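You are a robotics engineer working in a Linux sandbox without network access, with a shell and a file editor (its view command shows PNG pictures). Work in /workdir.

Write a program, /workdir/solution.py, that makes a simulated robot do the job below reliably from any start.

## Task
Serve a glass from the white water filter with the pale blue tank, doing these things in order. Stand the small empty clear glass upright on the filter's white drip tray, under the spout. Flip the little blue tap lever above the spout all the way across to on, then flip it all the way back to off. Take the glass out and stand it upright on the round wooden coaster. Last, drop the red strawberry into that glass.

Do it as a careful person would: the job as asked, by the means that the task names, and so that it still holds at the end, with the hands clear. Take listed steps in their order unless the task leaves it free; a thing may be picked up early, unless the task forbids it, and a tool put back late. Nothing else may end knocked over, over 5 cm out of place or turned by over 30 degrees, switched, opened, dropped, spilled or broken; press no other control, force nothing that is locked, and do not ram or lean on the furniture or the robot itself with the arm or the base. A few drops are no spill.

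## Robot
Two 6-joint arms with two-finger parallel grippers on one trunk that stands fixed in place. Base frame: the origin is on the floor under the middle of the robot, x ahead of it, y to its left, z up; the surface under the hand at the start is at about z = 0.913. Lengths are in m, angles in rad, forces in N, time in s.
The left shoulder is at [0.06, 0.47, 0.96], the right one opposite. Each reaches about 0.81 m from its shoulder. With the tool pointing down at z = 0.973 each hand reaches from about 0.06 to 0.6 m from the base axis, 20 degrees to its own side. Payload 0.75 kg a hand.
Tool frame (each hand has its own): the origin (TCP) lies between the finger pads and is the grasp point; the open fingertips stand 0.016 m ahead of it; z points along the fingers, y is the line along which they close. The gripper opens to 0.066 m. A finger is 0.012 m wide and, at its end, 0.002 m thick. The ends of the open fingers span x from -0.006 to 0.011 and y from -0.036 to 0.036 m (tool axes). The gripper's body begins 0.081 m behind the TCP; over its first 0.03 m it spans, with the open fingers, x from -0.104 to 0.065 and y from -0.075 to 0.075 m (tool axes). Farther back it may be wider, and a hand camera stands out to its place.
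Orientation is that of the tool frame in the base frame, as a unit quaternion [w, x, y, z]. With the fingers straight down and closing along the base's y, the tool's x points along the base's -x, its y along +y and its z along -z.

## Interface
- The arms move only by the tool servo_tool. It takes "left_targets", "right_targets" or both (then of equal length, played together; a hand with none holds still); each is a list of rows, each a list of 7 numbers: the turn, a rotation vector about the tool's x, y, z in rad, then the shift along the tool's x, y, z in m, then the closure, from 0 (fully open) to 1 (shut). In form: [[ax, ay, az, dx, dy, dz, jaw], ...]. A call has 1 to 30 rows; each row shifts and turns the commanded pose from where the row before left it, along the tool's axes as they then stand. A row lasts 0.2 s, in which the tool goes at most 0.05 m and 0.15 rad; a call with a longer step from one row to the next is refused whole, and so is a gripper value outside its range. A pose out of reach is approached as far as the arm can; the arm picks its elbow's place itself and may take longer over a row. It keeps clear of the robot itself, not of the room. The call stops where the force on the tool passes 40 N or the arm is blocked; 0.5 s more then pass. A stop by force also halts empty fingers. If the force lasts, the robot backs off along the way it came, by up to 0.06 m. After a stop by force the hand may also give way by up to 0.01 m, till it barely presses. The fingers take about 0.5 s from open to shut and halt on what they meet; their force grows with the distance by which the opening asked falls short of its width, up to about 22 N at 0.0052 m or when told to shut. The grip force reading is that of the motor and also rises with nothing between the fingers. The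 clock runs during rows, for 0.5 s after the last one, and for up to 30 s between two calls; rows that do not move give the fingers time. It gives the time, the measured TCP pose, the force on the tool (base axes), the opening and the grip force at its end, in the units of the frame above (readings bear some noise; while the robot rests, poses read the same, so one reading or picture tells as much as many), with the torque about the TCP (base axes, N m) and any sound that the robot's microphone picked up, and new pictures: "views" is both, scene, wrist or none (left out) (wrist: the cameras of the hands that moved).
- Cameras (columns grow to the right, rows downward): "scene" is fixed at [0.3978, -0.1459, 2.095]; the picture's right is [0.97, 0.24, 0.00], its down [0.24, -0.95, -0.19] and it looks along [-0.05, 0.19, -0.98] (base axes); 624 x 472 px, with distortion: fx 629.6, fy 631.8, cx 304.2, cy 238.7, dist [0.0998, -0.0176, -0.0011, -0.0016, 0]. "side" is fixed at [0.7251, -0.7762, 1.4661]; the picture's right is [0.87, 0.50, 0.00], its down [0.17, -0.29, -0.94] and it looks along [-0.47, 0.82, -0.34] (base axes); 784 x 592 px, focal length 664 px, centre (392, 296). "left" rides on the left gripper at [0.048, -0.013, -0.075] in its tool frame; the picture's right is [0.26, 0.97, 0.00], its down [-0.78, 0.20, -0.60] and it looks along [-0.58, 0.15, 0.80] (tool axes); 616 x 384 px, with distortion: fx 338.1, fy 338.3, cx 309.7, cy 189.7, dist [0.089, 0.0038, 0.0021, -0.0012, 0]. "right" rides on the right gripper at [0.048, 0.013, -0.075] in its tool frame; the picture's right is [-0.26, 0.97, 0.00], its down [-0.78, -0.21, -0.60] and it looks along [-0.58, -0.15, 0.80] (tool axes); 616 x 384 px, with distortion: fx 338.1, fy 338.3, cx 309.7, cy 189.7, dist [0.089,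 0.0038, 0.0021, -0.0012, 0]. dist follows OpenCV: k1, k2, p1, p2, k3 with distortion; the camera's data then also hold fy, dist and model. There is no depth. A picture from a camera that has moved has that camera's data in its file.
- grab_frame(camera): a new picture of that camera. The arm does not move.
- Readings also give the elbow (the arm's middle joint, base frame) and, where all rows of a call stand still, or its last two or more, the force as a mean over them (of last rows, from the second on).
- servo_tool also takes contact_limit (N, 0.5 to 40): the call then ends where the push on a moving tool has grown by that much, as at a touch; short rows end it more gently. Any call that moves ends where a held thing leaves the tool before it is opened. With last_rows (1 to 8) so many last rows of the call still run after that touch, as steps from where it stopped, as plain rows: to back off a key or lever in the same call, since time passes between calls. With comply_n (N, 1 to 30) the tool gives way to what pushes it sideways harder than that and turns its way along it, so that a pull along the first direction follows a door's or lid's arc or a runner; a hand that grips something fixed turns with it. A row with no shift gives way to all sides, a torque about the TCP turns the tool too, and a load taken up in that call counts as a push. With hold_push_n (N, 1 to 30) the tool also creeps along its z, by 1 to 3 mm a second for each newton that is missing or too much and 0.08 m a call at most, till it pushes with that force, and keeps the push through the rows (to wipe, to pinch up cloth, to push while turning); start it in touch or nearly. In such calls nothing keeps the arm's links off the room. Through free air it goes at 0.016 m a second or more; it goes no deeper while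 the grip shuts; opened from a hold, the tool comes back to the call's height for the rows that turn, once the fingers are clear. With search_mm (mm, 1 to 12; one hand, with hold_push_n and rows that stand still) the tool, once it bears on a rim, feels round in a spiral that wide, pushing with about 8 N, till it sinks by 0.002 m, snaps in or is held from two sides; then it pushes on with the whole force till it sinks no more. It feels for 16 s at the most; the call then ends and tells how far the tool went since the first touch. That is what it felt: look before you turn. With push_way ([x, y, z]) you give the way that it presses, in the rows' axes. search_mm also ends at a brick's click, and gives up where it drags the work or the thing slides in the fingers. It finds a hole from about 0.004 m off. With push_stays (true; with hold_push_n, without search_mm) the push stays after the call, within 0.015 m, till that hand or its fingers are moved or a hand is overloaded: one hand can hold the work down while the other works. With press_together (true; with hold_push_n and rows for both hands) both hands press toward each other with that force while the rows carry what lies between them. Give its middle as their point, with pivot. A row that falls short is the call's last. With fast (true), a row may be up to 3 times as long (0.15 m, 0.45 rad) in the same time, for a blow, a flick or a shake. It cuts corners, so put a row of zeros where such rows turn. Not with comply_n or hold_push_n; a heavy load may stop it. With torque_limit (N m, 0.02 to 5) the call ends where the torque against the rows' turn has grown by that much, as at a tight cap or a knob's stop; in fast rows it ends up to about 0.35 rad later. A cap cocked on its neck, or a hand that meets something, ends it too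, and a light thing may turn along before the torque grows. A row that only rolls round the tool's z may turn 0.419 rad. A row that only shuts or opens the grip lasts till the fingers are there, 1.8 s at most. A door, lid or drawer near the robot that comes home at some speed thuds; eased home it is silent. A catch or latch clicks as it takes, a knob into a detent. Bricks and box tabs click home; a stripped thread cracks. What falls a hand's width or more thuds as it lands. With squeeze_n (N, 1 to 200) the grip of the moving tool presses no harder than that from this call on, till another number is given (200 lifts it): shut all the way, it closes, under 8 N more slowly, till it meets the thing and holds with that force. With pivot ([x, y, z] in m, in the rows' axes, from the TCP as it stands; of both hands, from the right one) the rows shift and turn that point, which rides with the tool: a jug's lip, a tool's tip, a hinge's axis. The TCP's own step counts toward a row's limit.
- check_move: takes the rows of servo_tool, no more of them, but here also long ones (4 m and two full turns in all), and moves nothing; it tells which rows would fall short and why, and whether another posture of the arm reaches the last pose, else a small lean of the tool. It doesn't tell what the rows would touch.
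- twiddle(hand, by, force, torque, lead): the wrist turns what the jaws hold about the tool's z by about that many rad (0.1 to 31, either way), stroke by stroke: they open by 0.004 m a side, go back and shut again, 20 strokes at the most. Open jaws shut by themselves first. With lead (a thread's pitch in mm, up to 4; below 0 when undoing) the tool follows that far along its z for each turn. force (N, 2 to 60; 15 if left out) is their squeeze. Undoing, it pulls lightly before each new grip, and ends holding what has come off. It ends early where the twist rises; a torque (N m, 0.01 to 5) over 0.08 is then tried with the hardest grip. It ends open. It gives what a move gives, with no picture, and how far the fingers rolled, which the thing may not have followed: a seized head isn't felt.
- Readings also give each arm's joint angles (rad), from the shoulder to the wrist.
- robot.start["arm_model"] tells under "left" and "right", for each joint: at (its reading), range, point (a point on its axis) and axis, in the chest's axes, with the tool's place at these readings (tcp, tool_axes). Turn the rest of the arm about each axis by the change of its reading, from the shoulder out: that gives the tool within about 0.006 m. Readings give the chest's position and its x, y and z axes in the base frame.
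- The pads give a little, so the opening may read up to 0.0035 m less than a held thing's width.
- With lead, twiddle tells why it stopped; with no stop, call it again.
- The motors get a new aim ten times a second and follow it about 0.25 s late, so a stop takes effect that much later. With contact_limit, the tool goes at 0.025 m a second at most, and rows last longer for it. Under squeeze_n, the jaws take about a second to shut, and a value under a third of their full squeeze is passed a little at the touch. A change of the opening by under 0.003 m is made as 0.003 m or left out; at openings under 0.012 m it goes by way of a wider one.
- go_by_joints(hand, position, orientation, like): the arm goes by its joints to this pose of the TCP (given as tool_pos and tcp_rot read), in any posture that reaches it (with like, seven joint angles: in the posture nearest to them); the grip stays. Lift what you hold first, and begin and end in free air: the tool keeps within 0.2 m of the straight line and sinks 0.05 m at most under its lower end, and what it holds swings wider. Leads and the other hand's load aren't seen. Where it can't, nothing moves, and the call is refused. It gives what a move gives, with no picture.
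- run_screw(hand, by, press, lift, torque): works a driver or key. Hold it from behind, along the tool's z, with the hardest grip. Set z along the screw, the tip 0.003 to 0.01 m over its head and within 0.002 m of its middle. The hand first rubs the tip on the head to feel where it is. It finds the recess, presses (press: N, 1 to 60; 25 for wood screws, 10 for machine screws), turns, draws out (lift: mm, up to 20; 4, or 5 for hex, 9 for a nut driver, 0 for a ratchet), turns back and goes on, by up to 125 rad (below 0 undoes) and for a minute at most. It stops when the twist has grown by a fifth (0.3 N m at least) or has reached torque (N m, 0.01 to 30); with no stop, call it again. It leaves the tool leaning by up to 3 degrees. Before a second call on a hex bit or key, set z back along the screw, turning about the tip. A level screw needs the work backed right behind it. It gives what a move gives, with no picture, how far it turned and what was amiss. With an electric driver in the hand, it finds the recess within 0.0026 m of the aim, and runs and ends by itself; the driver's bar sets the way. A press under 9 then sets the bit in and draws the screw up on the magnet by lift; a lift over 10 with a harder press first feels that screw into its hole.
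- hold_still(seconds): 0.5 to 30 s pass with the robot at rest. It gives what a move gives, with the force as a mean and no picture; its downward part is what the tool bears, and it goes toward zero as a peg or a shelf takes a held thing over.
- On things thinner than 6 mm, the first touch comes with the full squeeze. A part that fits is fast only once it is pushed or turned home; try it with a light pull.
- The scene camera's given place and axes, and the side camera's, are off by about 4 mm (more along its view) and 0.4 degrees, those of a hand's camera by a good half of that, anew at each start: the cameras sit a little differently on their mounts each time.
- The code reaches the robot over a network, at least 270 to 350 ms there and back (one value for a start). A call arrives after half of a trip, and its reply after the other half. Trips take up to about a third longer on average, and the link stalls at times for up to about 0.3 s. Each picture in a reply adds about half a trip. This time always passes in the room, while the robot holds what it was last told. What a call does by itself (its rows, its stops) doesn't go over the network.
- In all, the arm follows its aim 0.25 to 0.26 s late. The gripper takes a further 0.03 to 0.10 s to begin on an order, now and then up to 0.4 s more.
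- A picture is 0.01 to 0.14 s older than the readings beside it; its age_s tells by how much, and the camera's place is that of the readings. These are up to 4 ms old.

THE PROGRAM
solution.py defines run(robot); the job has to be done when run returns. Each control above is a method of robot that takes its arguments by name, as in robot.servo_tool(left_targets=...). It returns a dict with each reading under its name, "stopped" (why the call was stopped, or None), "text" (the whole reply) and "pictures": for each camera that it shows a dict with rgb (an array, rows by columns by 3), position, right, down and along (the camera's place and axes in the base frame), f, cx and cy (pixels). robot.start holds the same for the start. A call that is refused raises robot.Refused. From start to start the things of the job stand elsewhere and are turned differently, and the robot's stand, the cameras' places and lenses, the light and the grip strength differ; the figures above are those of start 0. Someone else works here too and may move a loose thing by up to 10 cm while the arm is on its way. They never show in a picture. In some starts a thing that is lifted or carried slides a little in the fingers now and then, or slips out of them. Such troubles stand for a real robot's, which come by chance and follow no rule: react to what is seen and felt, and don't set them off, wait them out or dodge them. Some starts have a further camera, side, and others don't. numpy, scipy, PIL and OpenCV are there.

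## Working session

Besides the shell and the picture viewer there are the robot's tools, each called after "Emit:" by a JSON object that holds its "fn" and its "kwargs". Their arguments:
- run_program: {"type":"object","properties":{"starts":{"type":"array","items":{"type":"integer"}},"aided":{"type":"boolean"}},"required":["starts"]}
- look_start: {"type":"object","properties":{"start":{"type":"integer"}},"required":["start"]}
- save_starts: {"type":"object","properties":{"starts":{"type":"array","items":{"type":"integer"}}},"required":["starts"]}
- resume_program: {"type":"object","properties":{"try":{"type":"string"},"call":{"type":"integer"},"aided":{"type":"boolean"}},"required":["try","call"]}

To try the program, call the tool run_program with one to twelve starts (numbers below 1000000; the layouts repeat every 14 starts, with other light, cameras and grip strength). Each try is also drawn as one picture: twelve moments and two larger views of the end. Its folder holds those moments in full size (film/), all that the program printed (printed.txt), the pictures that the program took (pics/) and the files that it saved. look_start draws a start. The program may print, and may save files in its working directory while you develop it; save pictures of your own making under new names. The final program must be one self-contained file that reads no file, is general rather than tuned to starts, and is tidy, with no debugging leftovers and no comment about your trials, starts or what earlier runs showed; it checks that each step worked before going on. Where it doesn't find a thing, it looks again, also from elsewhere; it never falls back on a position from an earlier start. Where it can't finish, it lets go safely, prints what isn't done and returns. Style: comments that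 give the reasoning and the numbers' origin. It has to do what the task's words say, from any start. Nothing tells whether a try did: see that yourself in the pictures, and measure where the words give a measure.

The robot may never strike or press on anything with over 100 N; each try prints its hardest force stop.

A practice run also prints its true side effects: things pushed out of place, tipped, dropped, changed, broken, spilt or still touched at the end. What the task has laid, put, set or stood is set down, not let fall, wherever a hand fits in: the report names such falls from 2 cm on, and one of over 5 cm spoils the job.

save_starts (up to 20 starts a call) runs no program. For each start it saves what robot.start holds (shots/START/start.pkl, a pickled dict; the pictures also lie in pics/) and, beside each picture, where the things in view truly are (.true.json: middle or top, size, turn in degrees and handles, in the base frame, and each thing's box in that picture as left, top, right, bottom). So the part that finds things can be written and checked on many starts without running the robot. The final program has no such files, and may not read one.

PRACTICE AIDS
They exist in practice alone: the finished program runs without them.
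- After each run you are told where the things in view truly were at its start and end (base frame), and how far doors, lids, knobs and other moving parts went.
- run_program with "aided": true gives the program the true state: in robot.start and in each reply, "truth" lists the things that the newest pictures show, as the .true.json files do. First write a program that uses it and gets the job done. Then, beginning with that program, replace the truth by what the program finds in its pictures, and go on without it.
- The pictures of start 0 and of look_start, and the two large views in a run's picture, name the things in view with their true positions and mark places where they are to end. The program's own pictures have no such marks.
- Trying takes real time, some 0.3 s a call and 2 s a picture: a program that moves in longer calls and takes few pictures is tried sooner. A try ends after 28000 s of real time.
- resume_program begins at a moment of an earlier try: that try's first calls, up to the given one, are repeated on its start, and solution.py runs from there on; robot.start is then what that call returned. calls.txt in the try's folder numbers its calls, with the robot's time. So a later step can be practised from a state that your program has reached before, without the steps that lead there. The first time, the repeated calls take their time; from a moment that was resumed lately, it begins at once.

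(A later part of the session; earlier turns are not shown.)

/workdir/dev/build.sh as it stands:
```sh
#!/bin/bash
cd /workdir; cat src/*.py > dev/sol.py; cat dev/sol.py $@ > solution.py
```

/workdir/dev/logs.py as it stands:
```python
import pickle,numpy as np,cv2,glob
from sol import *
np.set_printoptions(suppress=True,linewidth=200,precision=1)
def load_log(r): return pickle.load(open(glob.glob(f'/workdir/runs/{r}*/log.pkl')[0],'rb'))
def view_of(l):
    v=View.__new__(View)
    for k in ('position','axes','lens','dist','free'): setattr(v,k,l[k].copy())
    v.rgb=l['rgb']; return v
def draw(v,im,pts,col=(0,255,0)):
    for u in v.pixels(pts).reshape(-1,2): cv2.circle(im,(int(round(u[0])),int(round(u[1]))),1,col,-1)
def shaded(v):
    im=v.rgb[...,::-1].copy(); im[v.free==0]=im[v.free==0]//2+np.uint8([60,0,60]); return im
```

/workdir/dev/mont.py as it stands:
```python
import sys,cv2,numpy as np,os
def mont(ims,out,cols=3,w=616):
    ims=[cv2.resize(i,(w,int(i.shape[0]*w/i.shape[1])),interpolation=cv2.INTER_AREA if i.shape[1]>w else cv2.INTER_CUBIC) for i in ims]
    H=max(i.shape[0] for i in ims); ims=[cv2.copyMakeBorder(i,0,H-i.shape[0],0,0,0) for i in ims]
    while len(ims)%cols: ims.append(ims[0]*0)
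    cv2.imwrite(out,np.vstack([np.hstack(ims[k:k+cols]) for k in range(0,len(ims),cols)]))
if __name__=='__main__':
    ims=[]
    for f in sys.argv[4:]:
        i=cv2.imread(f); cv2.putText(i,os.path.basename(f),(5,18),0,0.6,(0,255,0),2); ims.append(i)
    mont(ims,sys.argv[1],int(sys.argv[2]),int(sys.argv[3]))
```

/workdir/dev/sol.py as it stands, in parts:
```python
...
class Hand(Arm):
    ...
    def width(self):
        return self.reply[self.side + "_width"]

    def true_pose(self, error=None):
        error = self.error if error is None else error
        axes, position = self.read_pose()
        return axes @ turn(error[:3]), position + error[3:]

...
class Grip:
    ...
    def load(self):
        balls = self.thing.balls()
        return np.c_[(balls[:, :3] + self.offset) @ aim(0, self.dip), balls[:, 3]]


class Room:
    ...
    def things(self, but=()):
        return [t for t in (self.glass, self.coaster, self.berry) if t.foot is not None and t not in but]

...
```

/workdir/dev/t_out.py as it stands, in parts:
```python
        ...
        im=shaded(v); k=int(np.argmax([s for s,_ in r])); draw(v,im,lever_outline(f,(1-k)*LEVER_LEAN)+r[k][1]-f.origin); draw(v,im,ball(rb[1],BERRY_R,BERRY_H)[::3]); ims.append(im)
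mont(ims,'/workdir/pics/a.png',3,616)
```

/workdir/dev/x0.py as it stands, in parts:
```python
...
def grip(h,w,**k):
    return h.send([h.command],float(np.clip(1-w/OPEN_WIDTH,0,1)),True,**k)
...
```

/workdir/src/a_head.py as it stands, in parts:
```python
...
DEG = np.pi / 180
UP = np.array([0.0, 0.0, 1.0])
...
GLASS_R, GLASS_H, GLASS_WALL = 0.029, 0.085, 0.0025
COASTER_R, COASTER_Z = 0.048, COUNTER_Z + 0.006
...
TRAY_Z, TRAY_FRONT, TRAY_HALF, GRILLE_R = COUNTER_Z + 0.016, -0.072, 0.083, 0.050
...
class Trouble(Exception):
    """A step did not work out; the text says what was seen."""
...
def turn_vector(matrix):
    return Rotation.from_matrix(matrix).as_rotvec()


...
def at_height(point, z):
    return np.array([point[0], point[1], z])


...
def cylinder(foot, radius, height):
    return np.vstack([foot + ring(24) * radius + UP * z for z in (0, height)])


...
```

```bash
        gaps = [self.tray_gap(spots)] + [self.counter.grid.value(gap, spots) - 0.015
                                         for gap in (self.counter.clutter_gap, self.counter.edge_gap)]
        gaps += [cylinder_gap(spots, t.foot, t.radius, t.height) for t in self.things([self.glass])]
        return list(spots[np.min(gaps, axis=0) > GLASS_R + 0.02])

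    # ------------------------------------------------------------------------------ costs

    def crowding(self, poses, balls, but=(), low_balls=0, margin=0.0):
        """Cost of each pose for coming near things; infinite where a ball would touch one.

        The first `low_balls` are meant to come close to what they are over."""
        axes, positions = poses
        centres, radii = positions[:, None] + np.einsum("nij,bj->nbi", axes, balls[:, :3]), balls[:, 3]
        own = self.filter.to_own(centres)
        gaps = [(box_gap(own, *box), 0.022, part == "tray")
                for part, box in FILTER_BOXES.items() if part not in but]
        gaps += [(cylinder_gap(centres, t.foot, t.radius, t.height), 0.03, t is self.coaster)
                 for t in self.things(but)]
        gaps.append((centres[..., 2] - COUNTER_Z, 0.025, True))
        cost = 0
        for gap, wanted, flat in gaps:
            gap = (gap - radii)[:, low_balls if flat else 0:].min(1)
            cost = cost + np.where(gap < 0.003, np.inf, 3 * ramp(gap, wanted + margin, 0) ** 2)
        # The clutter's outlines are too wide rather than too narrow, so they only cost.
        beside = self.counter.grid.value(self.counter.clutter_gap, centres)
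        gap = (np.hypot(beside, np.maximum(centres[..., 2] - self.CLUTTER_TOP, 0)) - radii).min(1)
        return cost + 12 * ramp(gap, 0.04 + margin, -0.03) ** 2

    def costs(self, grip, poses, loaded=False, but=()):
        """Cost of each pose, and the side of its stop that the wrist's roll is on there."""
        poses = tuple(np.array(part) for part in zip(*poses))
        load = grip.load() if loaded else np.zeros((0, 4))
        balls = np.vstack([load, hand_balls(grip.hand.side, grip.opening)])
        joints = grip.hand.joints_for(*poses)
        return (grip.hand.strain(joints) + self.crowding(poses, balls, (grip.thing, *but), len(load) + 4),
                np.sign(joints[:, 5]))

    def ways_in(self, grip, foot, yaws=np.arange(-100, 101, 10) * DEG, but=()):
        """The yaws from which the grip can be brought to a place, as (cost, yaw, side), best first."""
        backs = 0, 0.03, 0.07, self.WAY_IN
        poses = [grip.pose(np.r_[foot, yaw], back) for yaw in yaws for back in backs]
        costs, sides = (a.reshape(len(yaws), -1) for a in self.costs(grip, poses, but=but))
        costs = np.where(np.ptp(sides, axis=1) == 0, costs.max(1), np.inf)
        return sorted(way for way in zip(costs, yaws, sides[:, 0]) if way[0] < np.inf)

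    def route(self, grip, start, end, but=()):
        """The cheapest way to carry between stations, straight or by a corner: (cost, stations)."""
        rises = (0, 0.03, 0.06) if abs(end[2] - start[2]) > 0.03 else (0,)
        best = np.inf, None
        for shift in itertools.product((0, -0.05, -0.1, -0.16, 0.05, 0.1), (0, -0.07, 0.07), rises, [0]):
            corners = np.array([start, (start + end) / 2 + shift, end])
            lengths = np.linalg.norm(np.diff(corners, axis=0) * (1, 1, 1, 0.15), axis=1)
            if 3 * lengths.sum() >= best[0]:
                continue
            path = np.vstack([np.linspace(a, b, int(length / 0.012) + 2)[1:]
                              for a, b, length in zip(corners, corners[1:], lengths)])
            costs, sides = self.costs(grip, [grip.pose(station) for station in path], True, but)
            cost = 3 * lengths.sum() + costs.max() / 2 + costs.mean()
            if cost < best[0] and np.ptp(sides) == 0:
                best = cost, path
        return best

    def passage(self, hand, start, end):
        """Postures to swing through to the posture `end`, the shoulder drawn back as need be."""
        options = []
        for lift in np.array([0, 15, 30, 45]) * DEG:
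            back = np.array([0, -lift, 0, 0, 0, 0])
            corners = [start, start + back, end + back, end] if lift else [start, end]
            # Legs are kept short so that the robot has no room to choose a way of its own.
            path = [q for a, b in zip(corners, corners[1:])
                    for q in np.linspace(a, b, int(abs(b - a).max() / 1.1) + 2)[1:]]
            poses = [hand.pose(q) for a, b in zip(corners, corners[1:]) for q in np.linspace(a, b, 25)]
            costs = self.crowding(tuple(np.array(part) for part in zip(*poses)),
                                  hand_balls(hand.side, OPEN_WIDTH), margin=0.04)
            options.append((np.minimum(costs, 50).max() + np.minimum(costs, 50).mean() + 2 * lift, path))
        return min(options, key=lambda option: option[0])[1]


def pairings(here, there):
    """Pairs of ways in that the wrist can join without passing its stop, as (cost, yaw, yaw)."""
    return sorted((cost_a + cost_b + 0.2 * abs(yaw_a - yaw_b), yaw_a, yaw_b)
                  for cost_a, yaw_a, side_a in here for cost_b, yaw_b, side_b in there
                  if side_a == side_b)
E
cat > src/g_job.py <<'E'


# ---------------------------------------------------------------------------------- the job

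GRIP_DEPTH = 0.022  # the fingers hold the glass this far under its rim
CARRY_Z = (TRAY_Z + FILTER_BOXES["nozzle"][0][2] - GLASS_H) / 2  # as clear of tray as of nozzle
LEVER_GAP = 0.024  # the fingers' opening round the lever: room to go in, and little idle travel
BERRY_SQUEEZE = 4  # newtons; soft fruit dents from about 7


class Job:
    def __init__(self, robot):
        self.robot, self.room = robot, Room()
        self.hands = [Hand(robot, side) for side in ("left", "right")]
        self.grip = None  # the grip with which a hand is at a thing, or holds it
        self.holding = False
        self.flipped_on = False

    # ------------------------------------------------------------------------------ looking

    def picture(self, camera):
        view = View(self.robot.grab_frame(camera=camera)["pictures"][camera])
        for hand in self.hands:
            axes, position = hand.true_pose()
            for *centre, radius in hand_balls(hand.side, hand.width()):
                view.hide(ellipsoid(position + axes @ centre - UP * radius, radius, 2 * radius), 6)
        return view

    def look(self, hand):
        return hand.look(self.room.counter, self.room.outlines())

    def survey(self):
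        """Map the counter from above, and find the filter and whatever is lost."""
        room = self.room
        for hand in self.hands:
            self.park(hand)
        view = self.picture("scene")
        others = (self.picture(camera) for camera in self.robot.start["pictures"])
        found = (find_filter(v) for v in itertools.chain([view], others))
        room.filter = next(filter(None, found), room.filter)
        if room.filter is None:
            raise Trouble("no camera shows the water filter")
        self.glance(view)
        room.counter = Counter(view, room.outlines())
        if room.glass.foot is None:
            room.glass.foot = self.likeliest_glass(view)
            room.counter = Counter(view, room.outlines())

    def glance(self, view):
        """Bring the coaster and the strawberry up to date from the overhead picture."""
        middle = np.array([0.42, 0, COUNTER_Z])
        for thing in (self.room.coaster, self.room.berry):
            places = find_outline(view, thing.colour, thing.outline(middle), middle, 0.55, 0.002, 4)
            ranked = [(score * roundness(view, foot + UP * thing.height / 2, thing.radius), *foot)
                      for score, foot in places
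                      if foot[0] < 0.75 and all(apart(foot, p) > 0.02 for p in thing.not_at)]
            score, *foot = max(ranked, default=(0,))
            # Only a clear sight overrules what is known: an arm or the glass may be over the thing.
            if score > (0.25 if thing.foot is None else 0.55):
                if thing.foot is None or apart(foot, thing.foot) > 0.012:
                    thing.foot = np.array(foot)

    def likeliest_glass(self, view):
        """Where the overhead picture shows a rim over bare counter; a wrist camera has to confirm it."""
        room, grid = self.room, work_grid(0.0015)
        points = np.dstack([grid.x, grid.y, np.zeros_like(grid.x)])
        bare = ((grid.x < 0.72) & (room.tray_gap(points) > 0.02)
                & (room.counter.grid.value(room.counter.clutter_gap, points) > 0.02)
                & (room.counter.grid.value(room.counter.edge_gap, points) > 0.025))
        for place in room.glass.not_at:
            bare &= grid.distance(place) > 0.03
        score, foot = grid.peaks(ring_scores(view, grid, COUNTER_Z + GLASS_H) * bare, COUNTER_Z, 1, 0)[0]
        return foot if score > 0.22 else None

    def spot_glass(self, view, near, reach):
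        room, best = self.room, (0, None)
        for part in ("spout", "nozzle"):
            view.hide(room.filter.corners(part), 3)
        grid = Grid.around(near, reach + 0.035, 0.001)
        support = room.support(np.dstack([grid.x, grid.y, np.zeros_like(grid.x)]))
        within = grid.distance(near) <= reach
        for level in np.unique(support[within]):
            scores = ring_scores(view, grid, level + GLASS_H) * (within & (support == level))
            for score, top in grid.peaks(scores, level + GLASS_H, 2, 0.01):
                edges, middle = fit_rim(view, top, 0)
                if score + edges > best[0]:  # the level is surer than the height from the rim's size
                    best = score + edges, view.on_level(view.pixels(middle), top[2])[0] - UP * GLASS_H
        return best[1] if best[0] > 0.85 else None

    def spot(self, thing, view, near, reach=0.13):
        """The thing's foot if a wrist picture shows it within `reach`, which allows for a shove."""
        if thing is self.room.glass:
            return self.spot_glass(view, near, reach)
        if thing is self.room.coaster and self.room.glass.foot is not None:
            view.hide(self.room.glass.outline(), 3)
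        near = at_height(near, COUNTER_Z if thing is self.room.coaster else self.room.support(near))
        for reach, step in ((reach, 0.0015), (0.01, 0.0007)):  # the outline depends on the place
            score, near = find_outline(view, thing.colour, thing.outline(near), near, reach, step)[0]
        return near if score > 0.62 else None

    def follow(self, thing, view):
        """Find the thing again in a wrist picture and tell how far it has moved."""
        foot, before = self.spot(thing, view, thing.foot), thing.foot
        thing.foot = foot
        if foot is None:
            thing.not_at.append(before)
            raise Trouble(f"the {thing.name} is not where it was")
        return apart(foot, before)

    def follow_tray(self, view):
        """Place the filter by the dark ring round its grille, if the picture shows that."""
        place = self.room.filter
        grid = Grid.around(place.origin, GRILLE_R + 0.025, 0.001)
        scores = ring_scores(view, grid, TRAY_Z, GRILLE_R) * (grid.distance(place.origin) < 0.015)
        score, middle = grid.peaks(scores, 0, 1, 0)[0]
        if score > 0.35:
            place.origin = middle
        return score > 0.35

    def locate(self, thing):
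        """Make sure that a place is known for the thing: from above, else by the wrist cameras."""
        if thing.foot is None:
            self.survey()
        spots = [self.room.filter.origin] + [(0.42, y, 0) for y in (0, -0.2, 0.2, -0.36, 0.36)]
        for spot in spots if thing.foot is None else []:
            spot = at_height(spot, COUNTER_Z)
            grips = [Grip(hand, thing, 40 * DEG, (0, 0, -0.14), OPEN_WIDTH) for hand in self.hands]
            ways = [(*way, grip) for grip in grips for way in self.room.ways_in(grip, spot)]
            if ways:
                _, yaw, _, grip = min(ways, key=lambda way: way[0])
                self.travel(grip.hand, grip.pose(np.r_[spot, yaw], 0.11))
                thing.foot = self.spot(thing, self.look(grip.hand), spot, 0.18)
            if thing.foot is not None:
                break
        if thing.foot is None:
            raise Trouble(f"no camera shows the {thing.name}")

    # ------------------------------------------------------------------------------ getting about

    def withdraw(self):
        """Back off from the thing that a hand is at, the way it came."""
        grip, self.grip = self.grip, None
        if grip is not None:
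            station = grip.station()
            back = np.clip(grip.thing_top() - station[2], 0, 1) if False else 0.11
            grip.hand.move(grip.pose(station, 0.03), look=False)
            grip.hand.move(grip.pose(station, back), step=0.025)

    def swing(self, hand, joints):
        self.withdraw()
        if abs(joints - hand.read_joints()).max() > 3 * DEG:
            for posture in self.room.passage(hand, hand.read_joints(), joints):
                hand.swing(posture)

    def park(self, hand):
        self.swing(hand, hand.home)

    def travel(self, hand, pose):
        """Bring a hand to a pose in free air, with the other one out of its way."""
        for other in self.hands:
            if other is not hand:
                self.park(other)
        self.swing(hand, hand.joints_for(*pose))

    def close_in(self, grip, yaw, backs, find, side_tolerance):
        """Bring the fingers round a thing in steps; `find` gives its foot in each new picture."""
        hand, thing = grip.hand, grip.thing
        self.travel(hand, grip.pose(np.r_[thing.foot, yaw], self.room.WAY_IN))
        view = self.look(hand)
        if not view.matched:
            raise Trouble("the wrist picture does not match the counter")
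        if find(view) > 0.025 or not self.room.ways_in(grip, thing.foot, [yaw]):
            raise Trouble(f"the {thing.name} is not quite where it was thought to be")
        if abs(hand.width() - grip.opening) > 0.003:
            hand.set_fingers(grip.opening)
        self.grip = grip
        for back in backs:
            for _ in range(3):
                hand.move(grip.pose(np.r_[thing.foot, yaw], back))
                if find(self.look(hand)) > 0.01:
                    raise Trouble(f"the {thing.name} has moved")
                goal = grip.pose(np.r_[thing.foot, yaw], back)[1]
                miss = abs((hand.true_pose()[1] - goal) @ rot_z(yaw))
                # Far out there is time to make up for a miss in the next step.
                if (miss < np.array([0.003, side_tolerance, 0.003]) + 0.1 * back).all():
                    break
            if miss.max() > 0.006 + 0.1 * back:
                raise Trouble(f"the hand does not get to the {thing.name}")

    # ------------------------------------------------------------------------------ carrying

    def grips(self, thing):
        """The ways of holding a thing.  Only flat ones pass under the spout; steep ones reach near."""
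        if thing is self.room.glass:
            return [Grip(hand, thing, dip * DEG, (0.004, 0, GRIP_DEPTH - GLASS_H), OPEN_WIDTH)
                    for hand in self.hands for dip in (25, 30, 35, 45)]
        # The fruit's middle goes 6 mm ahead of the TCP, which keeps the fingertips off the counter.
        return [Grip(hand, thing, dip, 0.006 * aim(0, dip)[:, 2] - UP * BERRY_H / 2, 0.052)
                for hand in self.hands for dip in np.array([50, 60, 75]) * DEG]

    def lifted(self, thing, foot, yaw):
        """The station from which a carry starts or at which it ends."""
        if thing is self.room.glass:
            return np.r_[foot[:2], CARRY_Z, yaw]
        return np.r_[foot + UP * 0.035, yaw]

    def plan(self, thing, start, end):
        """The best way for one hand to take a thing from start to end: (cost, grip, yaw, yaw)."""
        room = self.room
        options = [(*pair, grip) for grip in self.grips(thing)
                   for pair in pairings(room.ways_in(grip, start), room.ways_in(grip, end))[:3]]
        best = np.inf, None, None, None
        for cost, yaw, end_yaw, grip in sorted(options, key=lambda option: option[0])[:10]:
            if cost < best[0]:
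                cost += room.route(grip, self.lifted(thing, start, yaw), self.lifted(thing, end, end_yaw))[0]
                if cost < best[0]:
                    best = cost, grip, yaw, end_yaw
        return best

    def relay_spot(self, thing, end):
        """A free spot at which the thing can change hands or grips on its way: (cost, spot)."""
        room, grips = self.room, self.grips(thing)
        ends = [[room.ways_in(grip, place)[:8] for grip in grips] for place in (thing.foot, end)]
        options = []
        for spot in room.free_spots():
            ways = [room.ways_in(grip, spot) for grip in grips]
            options.append((sum(min((pair[0] for a, b in zip(side, ways) for pair in pairings(a, b)[:1]),
                                    default=np.inf) for side in ends)
                            + 3 * (apart(thing.foot, spot) + apart(spot, end)), spot))
        spots = [spot for cost, spot in sorted(options, key=lambda option: option[0])[:4] if cost < np.inf]
        return min(((self.plan(thing, thing.foot, spot)[0] + self.plan(thing, spot, end)[0], spot)
                    for spot in spots), key=lambda option: option[0], default=(np.inf, None))

    def pick(self, grip, yaw):
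        hand, thing = grip.hand, grip.thing
        is_glass = thing is self.room.glass
        backs = (0.095, 0.068, 0.045, 0.028, 0.013, 0) if is_glass else (0.085, 0.05, 0.022, 0)
        self.close_in(grip, yaw, backs, lambda view: self.follow(thing, view), 0.0015 if is_glass else 0.003)
        grip.holds_at(thing.foot)
        grip.offset[1] = 0  # the fingers centre it
        if is_glass:  # 12 mm under its width gives the full squeeze
            hand.set_fingers(2 * GLASS_R - 0.012, look=True)
        else:
            hand.set_fingers(0, BERRY_SQUEEZE, look=True)
        self.holding = True
        self.check_hold(self.look(hand))

    def still_held(self):
        """Whether the fingers stand as wide as the thing; their pads give by some millimetres."""
        return abs(self.grip.hand.width() + 0.004 - 2 * self.grip.thing.radius) < 0.0055

    def check_hold(self, view):
        """See that the thing is still in the fingers, and where it sits there."""
        grip, thing = self.grip, self.grip.thing
        if not self.still_held():
            raise Trouble(f"the {thing.name} is not in the fingers")
        thing.foot = grip.station()[:3]
        if thing is self.room.glass:
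            for part in ("spout", "nozzle"):
                view.hide(self.room.filter.corners(part), 3)
            edges, middle = fit_rim(view, thing.foot + UP * GLASS_H, 0.016)
            if edges > 0.46:
                thing.foot = middle - UP * GLASS_H
                grip.holds_at(thing.foot)

    def go_with_load(self, stations, **options):
        grip = self.grip
        grip.hand.move(*(grip.pose(station) for station in stations), **options)
        grip.thing.foot = grip.station()[:3]
        view = self.look(grip.hand)
        self.check_hold(view)
        return view

    def carry(self, target, yaw, watch):
        """Take what is held to above `target()` in short legs; `watch` sees each leg's picture."""
        room, grip, thing = self.room, self.grip, self.grip.thing
        for _ in range(4):
            planned, here = target(), grip.station()
            start = self.lifted(thing, thing.foot, here[3]) if here[2] < CARRY_Z - 0.004 else here
            cost, path = room.route(grip, start, self.lifted(thing, planned, yaw))
            for _, other, _ in room.ways_in(grip, planned)[:12] if path is None else []:
                if path is None:
                    yaw, path = other, room.route(grip, start, self.lifted(thing, planned, other))[1]
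            if path is None:
                raise Trouble(f"this grip does not get the {thing.name} to its place")
            for leg in [[start]] + np.array_split(path, (len(path) + 3) // 4):
                watch(self.go_with_load(leg, step=0.015))
                if apart(target(), planned) > 0.012:
                    break
            else:
                return yaw
        raise Trouble(f"the place for the {thing.name} keeps moving")

    def set_down(self, place, yaw):
        """Lower the held thing until what is under it stops the hand, and let go."""
        grip, place = self.grip, at_height(place, self.room.support(place))
        for height in (0.005, -0.004, -0.008, -0.012, -0.016):
            self.go_with_load([np.r_[place + UP * height, yaw]], step=0.005, in_air=height > 0)
            if height < 0 and grip.thing.foot[2] > place[2] + height + 0.0025:
                break
        grip.thing.foot = at_height(grip.thing.foot, place[2])
        self.holding = False
        grip.hand.set_fingers(grip.opening)
        self.withdraw()
        self.follow(grip.thing, self.look(grip.hand))

    def fetch(self, thing, target, watch):
        """Pick the thing up and bring it over `target()`, by way of a free spot if need be."""
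        self.withdraw()
        self.locate(thing)
        self.glance(self.picture("scene"))
        cost, grip, yaw, end_yaw = self.plan(thing, thing.foot, target())
        relay_cost, spot = self.relay_spot(thing, target()) if cost > 5 else (np.inf, None)
        if relay_cost + 2 < cost:
            _, grip, yaw, end_yaw = self.plan(thing, thing.foot, spot)
            self.pick(grip, yaw)
            self.set_down(spot, self.carry(lambda: spot, end_yaw, lambda view: None))
            cost, grip, yaw, end_yaw = self.plan(thing, thing.foot, target())
        if grip is None:
            raise Trouble(f"no hand gets the {thing.name} to its place")
        self.pick(grip, yaw)
        return self.carry(target, end_yaw, watch)

    def recover(self):
        """After trouble: put down what is held, on a free spot if one can be reached, and back off."""
        grip = self.grip
        if self.holding and self.still_held():
            here = grip.station()
            try:
                spots = [s for s in self.room.free_spots() if self.room.ways_in(grip, s)]
                spot = min(spots, key=lambda s: apart(s, here), default=here[:3])
                self.set_down(spot, self.carry(lambda: spot, here[3], lambda view: None))
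            except Trouble:
                if self.holding and self.still_held():
                    self.set_down(grip.station()[:3], grip.station()[3])
        if self.holding:
            self.holding = False
            grip.thing.foot = at_height(grip.thing.foot, self.room.support(grip.thing.foot))
            grip.hand.set_fingers(grip.opening)
        self.withdraw()

    # ------------------------------------------------------------------------------ the steps

    def under_spout(self):
        return at_height(self.room.filter.origin, TRAY_Z)

    def glass_is_at(self, place, tolerance):
        foot = self.room.glass.foot
        return foot is not None and apart(foot, place) < tolerance

    def glass_to_tray(self):
        # The stream is 14 mm across at most and the glass 53 mm inside: 12 mm off leaves room.
        if not self.glass_is_at(self.under_spout(), 0.012):
            seen = []
            yaw = self.fetch(self.room.glass, self.under_spout,
                             lambda view: seen.append(self.follow_tray(view)))
            if not any(seen[-3:]):
                self.recover()
                self.survey()
                raise Trouble("the tray is not where it was")
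            self.set_down(self.under_spout(), yaw)
            if not self.glass_is_at(self.under_spout(), 0.012):
                raise Trouble("the glass does not stand under the spout")

    def see_lever(self, view):
        """Which way the lever leans.  Its place also tells the filter's, which slides when pushed."""
        place = self.room.filter
        fits = {state: find_outline(view, blueness, place.lever(state), place.origin, 0.018, 0.0004)[0]
                for state in LEVER_LEANS}
        state = max(fits, key=lambda state: fits[state][0])
        if fits[state][0] < 0.55:
            return None
        if self.room.glass.foot is not None and self.room.support(self.room.glass.foot) == TRAY_Z:
            self.room.glass.foot = self.room.glass.foot + fits[state][1] - place.origin
        place.origin = fits[state][1]
        return state

    def push_lever(self, grip, yaw, state):
        """Push the lever with the inside of a finger until it snaps over to this state.

        It snaps once it is past upright.  The first push is as far as the finger must go for
        that, and 4 mm more, by which the soft arm gives; more would only shove the filter."""
        hand, place = grip.hand, self.room.filter
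        for extra in np.arange(0.004, 0.026, 0.003):
            shift = np.sign(LEVER_LEANS[state]) * (LEVER_GAP / 2 + extra)
            hand.move(grip.pose(np.r_[place.to_room(LEVER_PIVOT + (shift, 0, 0)), yaw]),
                      step=0.008, in_air=False)
            clicked = "click" in hand.reply["text"]
            seen = self.see_lever(self.look(hand))
            if seen == state or (clicked and seen in (None, "half way")):
                return
        raise Trouble(f"the lever does not go to {state}")

    def work_lever(self):
        room, place = self.room, self.room.filter
        if not self.flipped_on:
            self.glass_to_tray()
        lever = Thing("lever", 0.005, 0.023)
        lever.foot = place.to_room(LEVER_PIVOT + (0.005, 0, 0))
        # From the side, so that the fingers close along the lever's way; they meet its top 5 mm.
        yaws = place.yaw + np.array([-80, -72, -64, -56, 56, 64, 72, 80]) * DEG
        grips = [Grip(hand, lever, dip, 0.004 * aim(0, dip)[:, 2] - UP * 0.019, LEVER_GAP)
                 for hand in self.hands for dip in np.array([30, 40, 50]) * DEG]
        ways = [(*way, grip) for grip in grips
                for way in room.ways_in(grip, lever.foot + place.axes[:, 0] * 0.01, yaws, ["lever"])]
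        if not ways:
            raise Trouble("no hand gets to the lever")
        _, yaw, _, grip = min(ways, key=lambda way: way[0])

        def find(view):
            before, state = lever.foot, self.see_lever(view)
            if state is None:
                raise Trouble("the lever is not to be seen")
            lever.foot = place.to_room(LEVER_PIVOT + (0.015 * LEVER_LEANS[state], 0, 0))
            return apart(before, lever.foot)

        self.close_in(grip, yaw, (0.07, 0.035, 0.015, 0), find, 0.003)
        if not self.flipped_on:
            self.push_lever(grip, yaw, "on")
            self.flipped_on = True
        self.push_lever(grip, yaw, "off")
        grip.hand.move(grip.pose(np.r_[place.to_room(LEVER_PIVOT + (0.005, 0, 0)), yaw]), look=False)
        self.withdraw()
        if self.see_lever(self.look(grip.hand)) != "off":
            raise Trouble("the lever is not seen to be off")

    def on_coaster(self):
        return at_height(self.room.coaster.foot, COASTER_Z)

    def watch_coaster(self, view):
        """Follow the coaster while the glass is on its way; near it, it has to show."""
        room = self.room
        foot = self.spot(room.coaster, view, room.coaster.foot)
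        if foot is not None:
            room.coaster.foot = foot
        return foot is not None

    def glass_to_coaster(self):
        room = self.room
        self.locate(room.coaster)
        # The coaster's radius is 19 mm more than the glass's.
        if not self.glass_is_at(room.coaster.foot, 0.014):
            seen = []
            yaw = self.fetch(room.glass, self.on_coaster, lambda view: seen.append(self.watch_coaster(view)))
            if not any(seen[-2:]):
                room.coaster.foot = None
                raise Trouble("the coaster is not where it was")
            self.set_down(room.coaster.foot, yaw)
            self.watch_coaster(self.look(next(h for h in self.hands if abs(h.read_joints() - h.home).max() > 0.1)))
            if not self.glass_is_at(room.coaster.foot, 0.014):
                raise Trouble("the glass does not stand well on the coaster")

    def over_glass(self):
        """Where the strawberry is let go: just in the glass's mouth, the fingertips over its rim."""
        return self.room.glass.foot + UP * (GLASS_H - 0.003)

    def berry_to_glass(self):
        room = self.room
        self.glass_to_coaster()

        def watch(view):
            foot = self.spot_glass(view, room.glass.foot, 0.03)
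            if foot is not None:
                room.glass.foot = foot

        yaw = self.fetch(room.berry, self.over_glass, watch)
        grip = self.grip
        for height in (0.015, 0):
            watch(self.go_with_load([np.r_[self.over_glass() + UP * height, yaw]]))
        self.holding = False
        grip.hand.set_fingers(0.042)
        room.berry.foot = None
        self.withdraw()
        self.look(grip.hand)


def run(robot):
    job = Job(robot)
    steps = [("find the things", job.survey),
             ("stand the glass on the tray", job.glass_to_tray),
             ("flip the lever on and off", job.work_lever),
             ("stand the glass on the coaster", job.glass_to_coaster),
             ("drop the strawberry into the glass", job.berry_to_glass)]
    tries = 0
    while steps and tries < 6:
        name, step = steps[0]
        try:
            job.recover()
            step()
            steps, tries = steps[1:], 0
        except Trouble as trouble:
            print(f"Trying to {name}: {trouble}.")
            tries += 1
    job.recover()
    for hand in job.hands:
        job.park(hand)
    print("Not done: " + "; ".join(name for name, _ in steps) + "." if steps else "Done.")
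E
cat > dev/t_plan.py <<'E'
from logs import *
from shots import *
import sys,time
class R:
    Refused=ValueError
    def __init__(s,d): s.start=d
    def grab_frame(s,camera): return {'pictures':{camera:s.start['pictures'][camera]}}
def show(p): return f"{p[0]:.1f} {p[1].hand.side[0]} d{p[1].dip/DEG:.0f} {p[2]/DEG:.0f}>{p[3]/DEG:.0f}" if p[1] else 'none'
for s in map(int,sys.argv[1:]):
    d,T=load(s); j=Job(R(d)); t=time.time(); j.survey(); r=j.room; o=[f'{s} survey {time.time()-t:.1f}s glass off {apart(r.glass.foot,T["juice glass"]["centre"])*1e3:.0f}']
    if apart(r.glass.foot,T["juice glass"]["centre"])>.025: r.glass.foot=at_height(T["juice glass"]["centre"],COUNTER_Z)
    for thing,tg in ((r.glass,j.under_spout),(r.glass,j.on_coaster),(r.berry,j.over_glass)):
        p=j.plan(thing,thing.foot,tg()); x=show(p)
        if p[0]>5:
            t=time.time(); c,sp=j.relay_spot(thing,tg())
            x+=f' [relay {c:.1f} {time.time()-t:.1f}s'+(f' {sp[:2]*100} {show(j.plan(thing,thing.foot,sp))}; {show(j.plan(thing,sp,tg()))}]' if sp is not None else ']')
        o.append(x); thing.foot=tg()
    print(' | '.join(o))
E
dev/build.sh; cd dev; python3 t_plan.py 0 1 2 3 4 5 6 7 8 9 10 11 12 13
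```

```text
0 survey 1.0s glass off 11 | 2.1 l d35 -30>20 | 1.5 l d30 0>-30 | 2.4 r d50 10>10
1 survey 0.9s glass off 10 | 1.0 l d30 20>20 | 1.4 l d30 10>-10 | 2.5 r d50 30>30
2 survey 1.2s glass off 8 | 3.2 r d30 70>60 | 3.0 r d30 40>-20 | 2.6 r d50 -10>-10
3 survey 1.0s glass off 6 | 1.2 l d30 -20>0 | 3.4 r d25 40>0 | 2.6 r d50 10>10
4 survey 1.2s glass off 15 | 2.4 r d30 0>40 | 2.6 r d30 70>90 | 2.4 r d50 -20>-20
5 survey 1.0s glass off 6 | 2.7 l d30 -70>-60 | 6.6 l d25 0>-50 [relay 1.8 1.8s [47.   3.5] 1.0 l d30 0>-10; 0.7 r d35 80>80] | 2.5 r d50 10>10
6 survey 1.0s glass off 5 | 5.5 r d25 90>70 [relay 1.5 2.5s [ 43.5 -10.5] 0.1 r d35 -20>-20; 1.3 l d30 -30>10] | 4.5 r d25 70>80 | 2.8 r d50 0>0
7 survey 0.9s glass off 752 | 1.2 l d30 20>10 | 1.7 l d30 10>-30 | 3.1 r d50 80>80
8 survey 1.0s glass off 4 | 1.1 l d30 -20>10 | 1.6 l d30 0>-40 | 2.4 r d50 -10>-10
9 survey 0.9s glass off 4 | none [relay 2.1 1.8s [33. 14.] 1.2 r d35 10>40; 0.9 l d30 10>10] | 1.2 l d30 0>-20 | 2.4 r d50 10>10
10 survey 0.9s glass off 4 | 1.4 l d35 -30>20 | 1.4 l d30 0>-40 | 2.6 r d50 -10>-10
11 survey 0.9s glass off 6 | 1.7 l d30 -30>0 | none [relay 1.6 1.5s [43.5 -3.5] 1.0 l d30 0>-10; 0.6 r d35 -10>-10] | 2.4 r d50 -10>-10
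12 survey 1.0s glass off 9 | none [relay 1.5 1.5s [47.  0.] 0.6 r d45 10>10; 1.0 l d30 0>0] | none [relay 1.9 2.3s [40.  -3.5] 1.1 l d30 0>0; 0.8 r d35 -10>-10] | 2.4 r d50 -30>-30
13 survey 1.0s glass off 473 | 1.6 l d30 -30>0 | 2.2 r d30 70>90 | 2.6 r d50 0>0
```

```bash
cd /workdir && df -h . | tail -1 && cat > dev/trace.py <<'E'


import pickle, sys, time, traceback
np.set_printoptions(suppress=True, precision=1, linewidth=200)
_LOG=[]; _T=open('trace.txt','w')
def _p(*a): print(*a,file=_T,flush=True)
def _tr(h,name):
    for t in h.reply.get('truth',[]) or []:
        if t['name']==name: return t
def _wrap(cls,name,after=None,before=None):
    f=getattr(cls,name)
    def g(*a,**k):
        if before: before(*a,**k)
        r=f(*a,**k)
        if after: after(r,*a,**k)
        return r
    setattr(cls,name,g)
def _mv(self,*poses,**k): self._goal=poses[-1]
def _look(v,job,h):
    A,p=h.true_pose(); rep=h.reply; goal=getattr(h,'_goal',None); h._goal=None; r=job.room
    who='<'.join(f.name for f in traceback.extract_stack()[-3:-7:-1] if f.name not in('g','run','<lambda>'))
    _LOG.append(dict(tag=who,side=h.side,key=int(v.rgb.sum()),position=v.position,axes=v.axes,lens=v.lens,dist=v.dist,free=v.free.copy()>0,pose=(A,p),width=h.width(),truth=rep.get('truth'),filter=(r.filter.origin,r.filter.yaw),glass=r.glass.foot,coaster=r.coaster.foot,berry=r.berry.foot,holding=job.holding))
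    _LOG[-1]['free']=np.packbits(_LOG[-1]['free'])
    s='' if goal is None else f'miss {(p-goal[1])*1e3} {np.linalg.norm(turn_vector(A@goal[0].T))/DEG:.1f}'
    _p(f'#{len(_LOG)-1} {who} {h.side[0]} t{rep["clock"]:.0f}','' if v.matched else 'NOMATCH',f'p {np.round(p*1e3).astype(int)} err {h.error[:3]/DEG}{h.error[3:]*1e3}',s,f'F{np.linalg.norm(rep[h.side+"_force"]):.0f} w{h.width()*1e3:.1f}/{rep[h.side+"_gripper_force"]:.0f}',rep.get('heard') or '',(_tr(h,'water filter tap') or {}).get('now','') if 'lever' in who else '')
_wrap(Hand,'move',before=_mv); _wrap(Job,'look',after=_look)
_last={}
def _note(name):
    f=globals()[name]
    def g(*a,**k):
        r=f(*a,**k); _last.setdefault(name,[]).append(r); return r
    globals()[name]=g
_note('fit_rim'); _note('find_outline')
def _clear(*a,**k): _last.clear()
def _d(a,b): return None if a is None else (a-b)[:2]*1e3
_wrap(Job,'spot_glass',before=_clear,after=lambda r,j,v,near,reach:_p('    glass',_d(r,near),[round(x[0],2) for x in _last.get('fit_rim',[])],'q',np.round(getattr(j,'_q',0),2)))
_wrap(Job,'spot',before=_clear,after=lambda r,j,t,v,near,*a:t is j.room.glass or _p('   ',t.name,_d(r,near),[round(x[0][0],2) for x in _last['find_outline']]))
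_wrap(Job,'see_lever',before=_clear,after=lambda r,j,v:_p('    lever',r,[round(x[0][0],2) for x in _last['find_outline']],j.room.filter.origin*1e3))
_wrap(Job,'check_hold',before=_clear,after=lambda r,j,v:_last and _p('    hold',round(_last['fit_rim'][0][0],2),j.grip.offset*1e3,'foot',j.room.glass.foot*1e3))
_wrap(Job,'follow_tray',after=lambda r,j,v:_p('    tray',r,j.room.filter.origin*1e3))
_wrap(Job,'pick',before=lambda j,g,yaw:_p('PICK',g.thing.name,g.hand.side,round(g.dip/DEG),round(yaw/DEG),g.thing.foot*1e3))
_wrap(Job,'carry',before=lambda j,t,yaw,w:_p('CARRY',t()*1e3,round(yaw/DEG)))
_wrap(Job,'survey',after=lambda r,j:_p('SURVEY',j.room.filter.origin*1e3,round(j.room.filter.yaw/DEG,1),[(t.name,t.foot*1e3) for t in j.room.things()]))
_wrap(Hand,'swing',before=lambda h,q:_p('  swing',h.side[0],np.round(q/DEG).astype(int)))
_Tinit=Trouble.__init__
def _ti(self,*a): _Tinit(self,*a); _p('TROUBLE',*a)
Trouble.__init__=_ti
_run=run
def run(robot):
    try: _run(robot)
    finally: pickle.dump(_LOG,open('log.pkl','wb'))
E
python3 - <<'E'
s=open('dev/logs.py').read()
s=s.replace("def load_log(r): return pickle.load(open(glob.glob(f'/workdir/runs/{r}*/log.pkl')[0],'rb'))",'''def load_log(r):
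    import os
    f=glob.glob(f'/workdir/runs/{r}*/log.pkl')[0]; L=pickle.load(open(f,'rb'))
    if L and 'key' in L[0]:
        P={}
        for p in glob.glob(os.path.dirname(f)+'/pics/*.png'):
            i=cv2.imread(p)[...,::-1].copy(); P[int(i.sum())]=i
        for l in L:
            l['rgb']=P[l['key']]; l['free']=np.unpackbits(l['free']).reshape(l['rgb'].shape[:2])*np.uint8(255)
    return L''')
open('dev/logs.py','w').write(s)
E
cat > dev/see.py <<'E'
from logs import *
from mont import mont
import sys
L=load_log(sys.argv[1]); ims=[]
for k in sys.argv[2:]:
    l=L[int(k)]; v=view_of(l); im=v.rgb[...,::-1].copy()
    if l['glass'] is not None: draw(v,im,cylinder(l['glass']+UP*GLASS_H,GLASS_R,0))
    if l['coaster'] is not None: draw(v,im,cylinder(l['coaster']+UP*.006,COASTER_R,0),(255,0,0))
    draw(v,im,cylinder(at_height(l['filter'][0],TRAY_Z),GRILLE_R,0),(0,0,255))
    cv2.putText(im,f"{k} {l['tag'][:30]}",(5,18),0,0.6,(0,255,0),2); ims.append(im)
n=len(ims); mont(ims,'/workdir/pics/a.png',min(n,3) if n<=9 else 4,616 if n<=2 else 500 if n<=9 else 420)
E
dev/build.sh dev/trace.py
```

```text
/dev/vda        252G  2.3G   79G   3% /
```

Emit:
{"fn": "run_program", "kwargs": {"starts": [0], "aided": true}}

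```text
start 0: the program ran to its end; ended at 78 s after 48 calls; force stops 0; side effects: none; picture: runs/010_start0/film.png
truly, at the start (base frame, m): juice glass middle [0.467, 0.016, 0.956], turned -62.0 degrees; water filter stand top [0.5, 0.2, 0.929], turned -90.0 degrees; water filter tap middle [0.524, 0.2, 1.094], turned to -0.0 degrees (shut 0.0, open 38.0); coaster middle [0.311, -0.142, 0.916], turned -33.0 degrees; strawberry middle [0.302, 0.034, 0.93], turned -139.0 degrees; lemon half middle [0.4, -0.55, 0.931], turned -90.0 degrees; orange half middle [0.4, -0.65, 0.931], turned -90.0 degrees; batter jug middle [0.59, 0.494, 0.973], turned -120.0 degrees; orange half middle [0.4, -0.75, 0.931], turned -90.0 degrees; grounds cup middle [0.62, -0.4, 0.938], turned -90.0 degrees; teaspoon middle [0.608, -0.52, 0.918], turned -82.0 degrees; filter tank middle [0.633, 0.2, 1.158], turned -90.0 degrees; water pitcher middle [0.614, -0.237, 0.998], turned -110.0 degrees; mug middle [0.579, -0.743, 0.961], turned -130.0 degrees; coffee bean jar middle [0.67, -0.61, 0.973], turned -90.0 degrees
truly, at the end (base frame, m): juice glass middle [0.503, 0.202, 0.972], turned -62.0 degrees; water filter stand top [0.5, 0.2, 0.929], turned -90.0 degrees; water filter tap middle [0.524, 0.2, 1.094], turned to -0.0 degrees (shut 0.0, open 38.0); coaster middle [0.311, -0.142, 0.916], turned -33.0 degrees; strawberry middle [0.302, 0.034, 0.93], turned -139.0 degrees; lemon half middle [0.4, -0.55, 0.931], turned -90.0 degrees; orange half middle [0.4, -0.65, 0.931], turned -90.0 degrees; batter jug middle [0.59, 0.494, 0.973], turned -120.0 degrees; orange half middle [0.4, -0.75, 0.931], turned -90.0 degrees; grounds cup middle [0.62,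 -0.4, 0.938], turned -90.0 degrees; teaspoon middle [0.608, -0.52, 0.918], turned -82.0 degrees; filter tank middle [0.633, 0.2, 1.158], turned -90.0 degrees; water pitcher middle [0.614, -0.237, 0.998], turned -110.0 degrees; mug middle [0.579, -0.743, 0.961], turned -130.0 degrees; coffee bean jar middle [0.67, -0.61, 0.973], turned -90.0 degrees; waffle iron switch middle [0.684, 0.389, 0.935], turned to 0.0 degrees (shut 0.0, open 38.0)
truly, parts that move: water filter tap turns from 0 (shut) to 38 (open) degrees: -0 at the start, -0 to -0 on the way, -0 at the end; waffle iron switch turns from 0 (shut) to 38 (open) degrees: 0 at the start, 0 to 0 on the way, 0 at the end; waffle iron lid turns from 0 (shut) to 100 (open) degrees: -0 at the start, -0 to -0 on the way, -0 at the end
Trying to stand the glass on the tray: the glass has moved.
Trying to stand the glass on the tray: the glass is not quite where it was thought to be.
Trying to flip the lever on and off: the lever is not quite where it was thought to be.
Trying to flip the lever on and off: the lever is not quite where it was thought to be.
Trying to flip the lever on and off: the lever is not quite where it was thought to be.
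Trying to flip the lever on and off: the lever is not quite where it was thought to be.
Trying to flip the lever on and off: the lever is not quite where it was thought to be.
Trying to flip the lever on and off: the lever is not quite where it was thought to be.
Not done: flip the lever on and off; stand the glass on the coaster; drop the strawberry into the glass.
```

```bash
cd /workdir && sed -E 's/err \[[^]]*\]\[[^]]*\]//; s/ +/ /g' runs/010_start0/trace.txt | cut -c1-150 | head -95
```

```text
SURVEY [493.6 205.6 0. ] 0.3 [('glass', array([456.5, 19.5, 913. ])), ('coaster', array([ 304., -136., 913.])), ('strawberry', array([294., 38., 913.]
PICK glass left 35 -30 [456.5 19.5 913. ]
 swing l [ 0 -34 91 0 109 0]
 swing l [-31 -23 95 23 72 60]
 swing l [-61 -11 99 46 36 121]
 swing l [-61 4 99 46 36 121]
#0 close_in<pick<fetch l t9 p [ 378 71 1071] F5 w66.0/0 
 glass [2.9 2.1] [0.69, 0.4, 0.4, 0.32] q 0
#1 close_in<pick<fetch l t12 p [ 404 53 1049] miss [ 0.7 -0.8 0.6] 0.2 F16 w66.0/0 
 glass [-50.7 24.9] [0.79, 0.43, 0.26, 0.27] q 0
TROUBLE the glass has moved
PICK glass left 35 -20 [408.7 46.5 913. ]
 swing l [-71 2 102 55 50 105]
#2 close_in<pick<fetch l t19 p [ 327 76 1077] miss [-15.1 -12.8 -56.9] 10.1 F7 w66.0/0 
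 glass [-34.2 16.5] [0.76, 0.43, 0.37, 0.27] q 0
TROUBLE the glass is not quite where it was thought to be
PICK glass left 30 0 [374.4 62.9 913. ]
 swing l [-83 12 92 61 76 84]
#3 close_in<pick<fetch l t22 p [ 277 65 1062] F16 w66.0/0 
 glass [ 0.6 -0.1] [0.69, 0.5, 0.0, 0.0] q 0
#4 close_in<pick<fetch l t25 p [ 304 63 1041] miss [-0. 0.5 -2. ] 0.6 F7 w66.0/0 
 glass [-0.3 0.5] [0.67, 0.5, 0.0, 0.0] q 0
#5 close_in<pick<fetch l t27 p [ 323 63 1023] miss [-0.1 -0.4 -1.1] 0.3 F7 w66.0/0 
 glass [-0.1 -0.8] [0.66, 0.41, 0.0, 0.0] q 0
#6 close_in<pick<fetch l t29 p [ 338 62 1006] miss [-0.9 -0.1 -1.6] 0.2 F8 w66.0/0 
 glass [-0. 0.4] [0.66, 0.41, 0.0, 0.0] q 0
#7 close_in<pick<fetch l t31 p [350 63 993] miss [-0.6 0.2 -2.8] 0.4 F6 w66.0/0 
 glass [-0.3 -0.1] [0.61, 0.38, 0.0, 0.0] q 0
#8 close_in<pick<fetch l t33 p [360 63 984] miss [-0.8 0.2 -1.3] 0.1 F7 w66.0/0 
 glass [-0. 0.2] [0.61, 0.43, 0.0, 0.0] q 0
#9 close_in<pick<fetch l t35 p [369 61 978] miss [-0.9 -1.9 2.1] 0.6 F16 w66.0/0 
 glass [-0.5 -0.3] [0.66, 0.41, 0.0, 0.0] q 0
#10 close_in<pick<fetch l t37 p [371 61 978] miss [ 0.8 -1.5 1.6] 0.6 F6 w66.0/0 
 glass [-0.2 -0.3] [0.63, 0.42, 0.0, 0.0] q 0
#11 pick<fetch<glass_to_tray l t39 p [370 62 977] F5 w51.7/22 
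 hold 0.57 [ 3.4 -0.8 -63.6] foot [373.4 60.6 913.5]
CARRY [493.6 205.6 929. ] 0
#12 go_with_load<carry<fetch l t41 p [ 371 61 1001] miss [ 0.8 -0.3 -6.5] 0.7 F11 w51.7/22 
 hold 0.52 [ 3.9 -0.5 -60.2] foot [374. 60.2 940.4]
 tray False [493.6 205.6 0. ]
#13 go_with_load<carry<fetch l t43 p [400 98 999] miss [ 0. 0.6 -5.1] 1.0 F18 w51.7/21 
 hold 0.63 [ 5. -2.2 -64.2] foot [404. 96.6 934.3]
 tray False [493.6 205.6 0. ]
#14 go_with_load<carry<fetch l t46 p [ 429 137 1005] miss [ 0.3 1.8 -2.6] 0.3 F19 w51.7/21 
 hold 0.77 [ 3.7 -1.7 -63.6] foot [432.3 135.7 941.4]
 tray False [493.6 205.6 0. ]
#15 go_with_load<carry<fetch l t48 p [ 459 171 1006] miss [-1. -0. -0.7] 0.2 F18 w51.7/21 
 hold 0.73 [ 3.7 -1.2 -63.6] foot [462.6 170. 942.7]
 tray False [493.6 205.6 0. ]
#16 go_with_load<carry<fetch l t50 p [ 489 207 1007] miss [-0.5 0. -0.3] 0.3 F18 w51.7/22 
 hold 0.59 [ 4. -1.7 -64.6] foot [493.4 205.4 942.2]
 tray True [491.6 205.6 0. ]
#17 go_with_load<set_down<glass_to_tray l t52 p [ 488 210 1000] miss [0.2 2.6 1.1] 0.4 F7 w51.7/22 
 hold 0.81 [ 3.5 -1.2 -64. ] foot [491.4 208.6 935.7]
#18 go_with_load<set_down<glass_to_tray l t53 p [489 208 994] miss [1.1 1.6 5.1] 0.5 F7 w51.7/21 
 hold 0.77 [ 3. -0.9 -63.4] foot [492.7 207.3 930.8]
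#19 set_down<glass_to_tray l t58 p [ 413 207 1069] miss [ 1. -0.7 0. ] 0.8 F11 w65.8/0 
 glass [2.5 0.6] [0.41, 0.29, 0.98, 0.41] q 0
 swing l [-55 -19 113 65 49 92]
 swing l [-44 -20 108 37 52 40]
 swing l [-32 -21 102 8 54 -13]
 swing l [-21 -22 97 -20 56 -65]
 swing l [ -9 -23 92 -48 59 -118]
 swing l [ -9 -8 92 -48 59 -118]
#20 close_in<work_lever l t69 p [ 457 280 1181] F16 w65.8/0 -0.0
 lever off [0.93, 0.69, 0.58] [490.8 206.8 0. ]
TROUBLE the lever is not quite where it was thought to be
#21 close_in<work_lever l t69 p [ 457 280 1181] F16 w65.8/0 -0.0
 lever off [0.93, 0.69, 0.58] [490.8 206.8 0. ]
TROUBLE the lever is not quite where it was thought to be
#22 close_in<work_lever l t69 p [ 458 280 1181] F16 w65.8/0 -0.0
 lever off [0.93, 0.69, 0.58] [490.8 206.8 0. ]
TROUBLE the lever is not quite where it was thought to be
#23 close_in<work_lever l t69 p [ 458 280 1181] F16 w65.8/0 -0.0
 lever off [0.93, 0.69, 0.58] [490.8 206.8 0. ]
TROUBLE the lever is not quite where it was thought to be
#24 close_in<work_lever l t69 p [ 458 280 1182] F16 w65.8/0 -0.0
 lever off [0.92, 0.69, 0.58] [490.8 206.8 0. ]
TROUBLE the lever is not quite where it was thought to be
#25 close_in<work_lever l t69 p [ 458 280 1182] F16 w65.8/0 -0.0
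 lever off [0.93, 0.69, 0.58] [490.8 206.8 0. ]
TROUBLE the lever is not quite where it was thought to be
 swing l [ -5 -14 92 -24 84 -59]
 swing l [ 0 -19 91 0 109 0]
```

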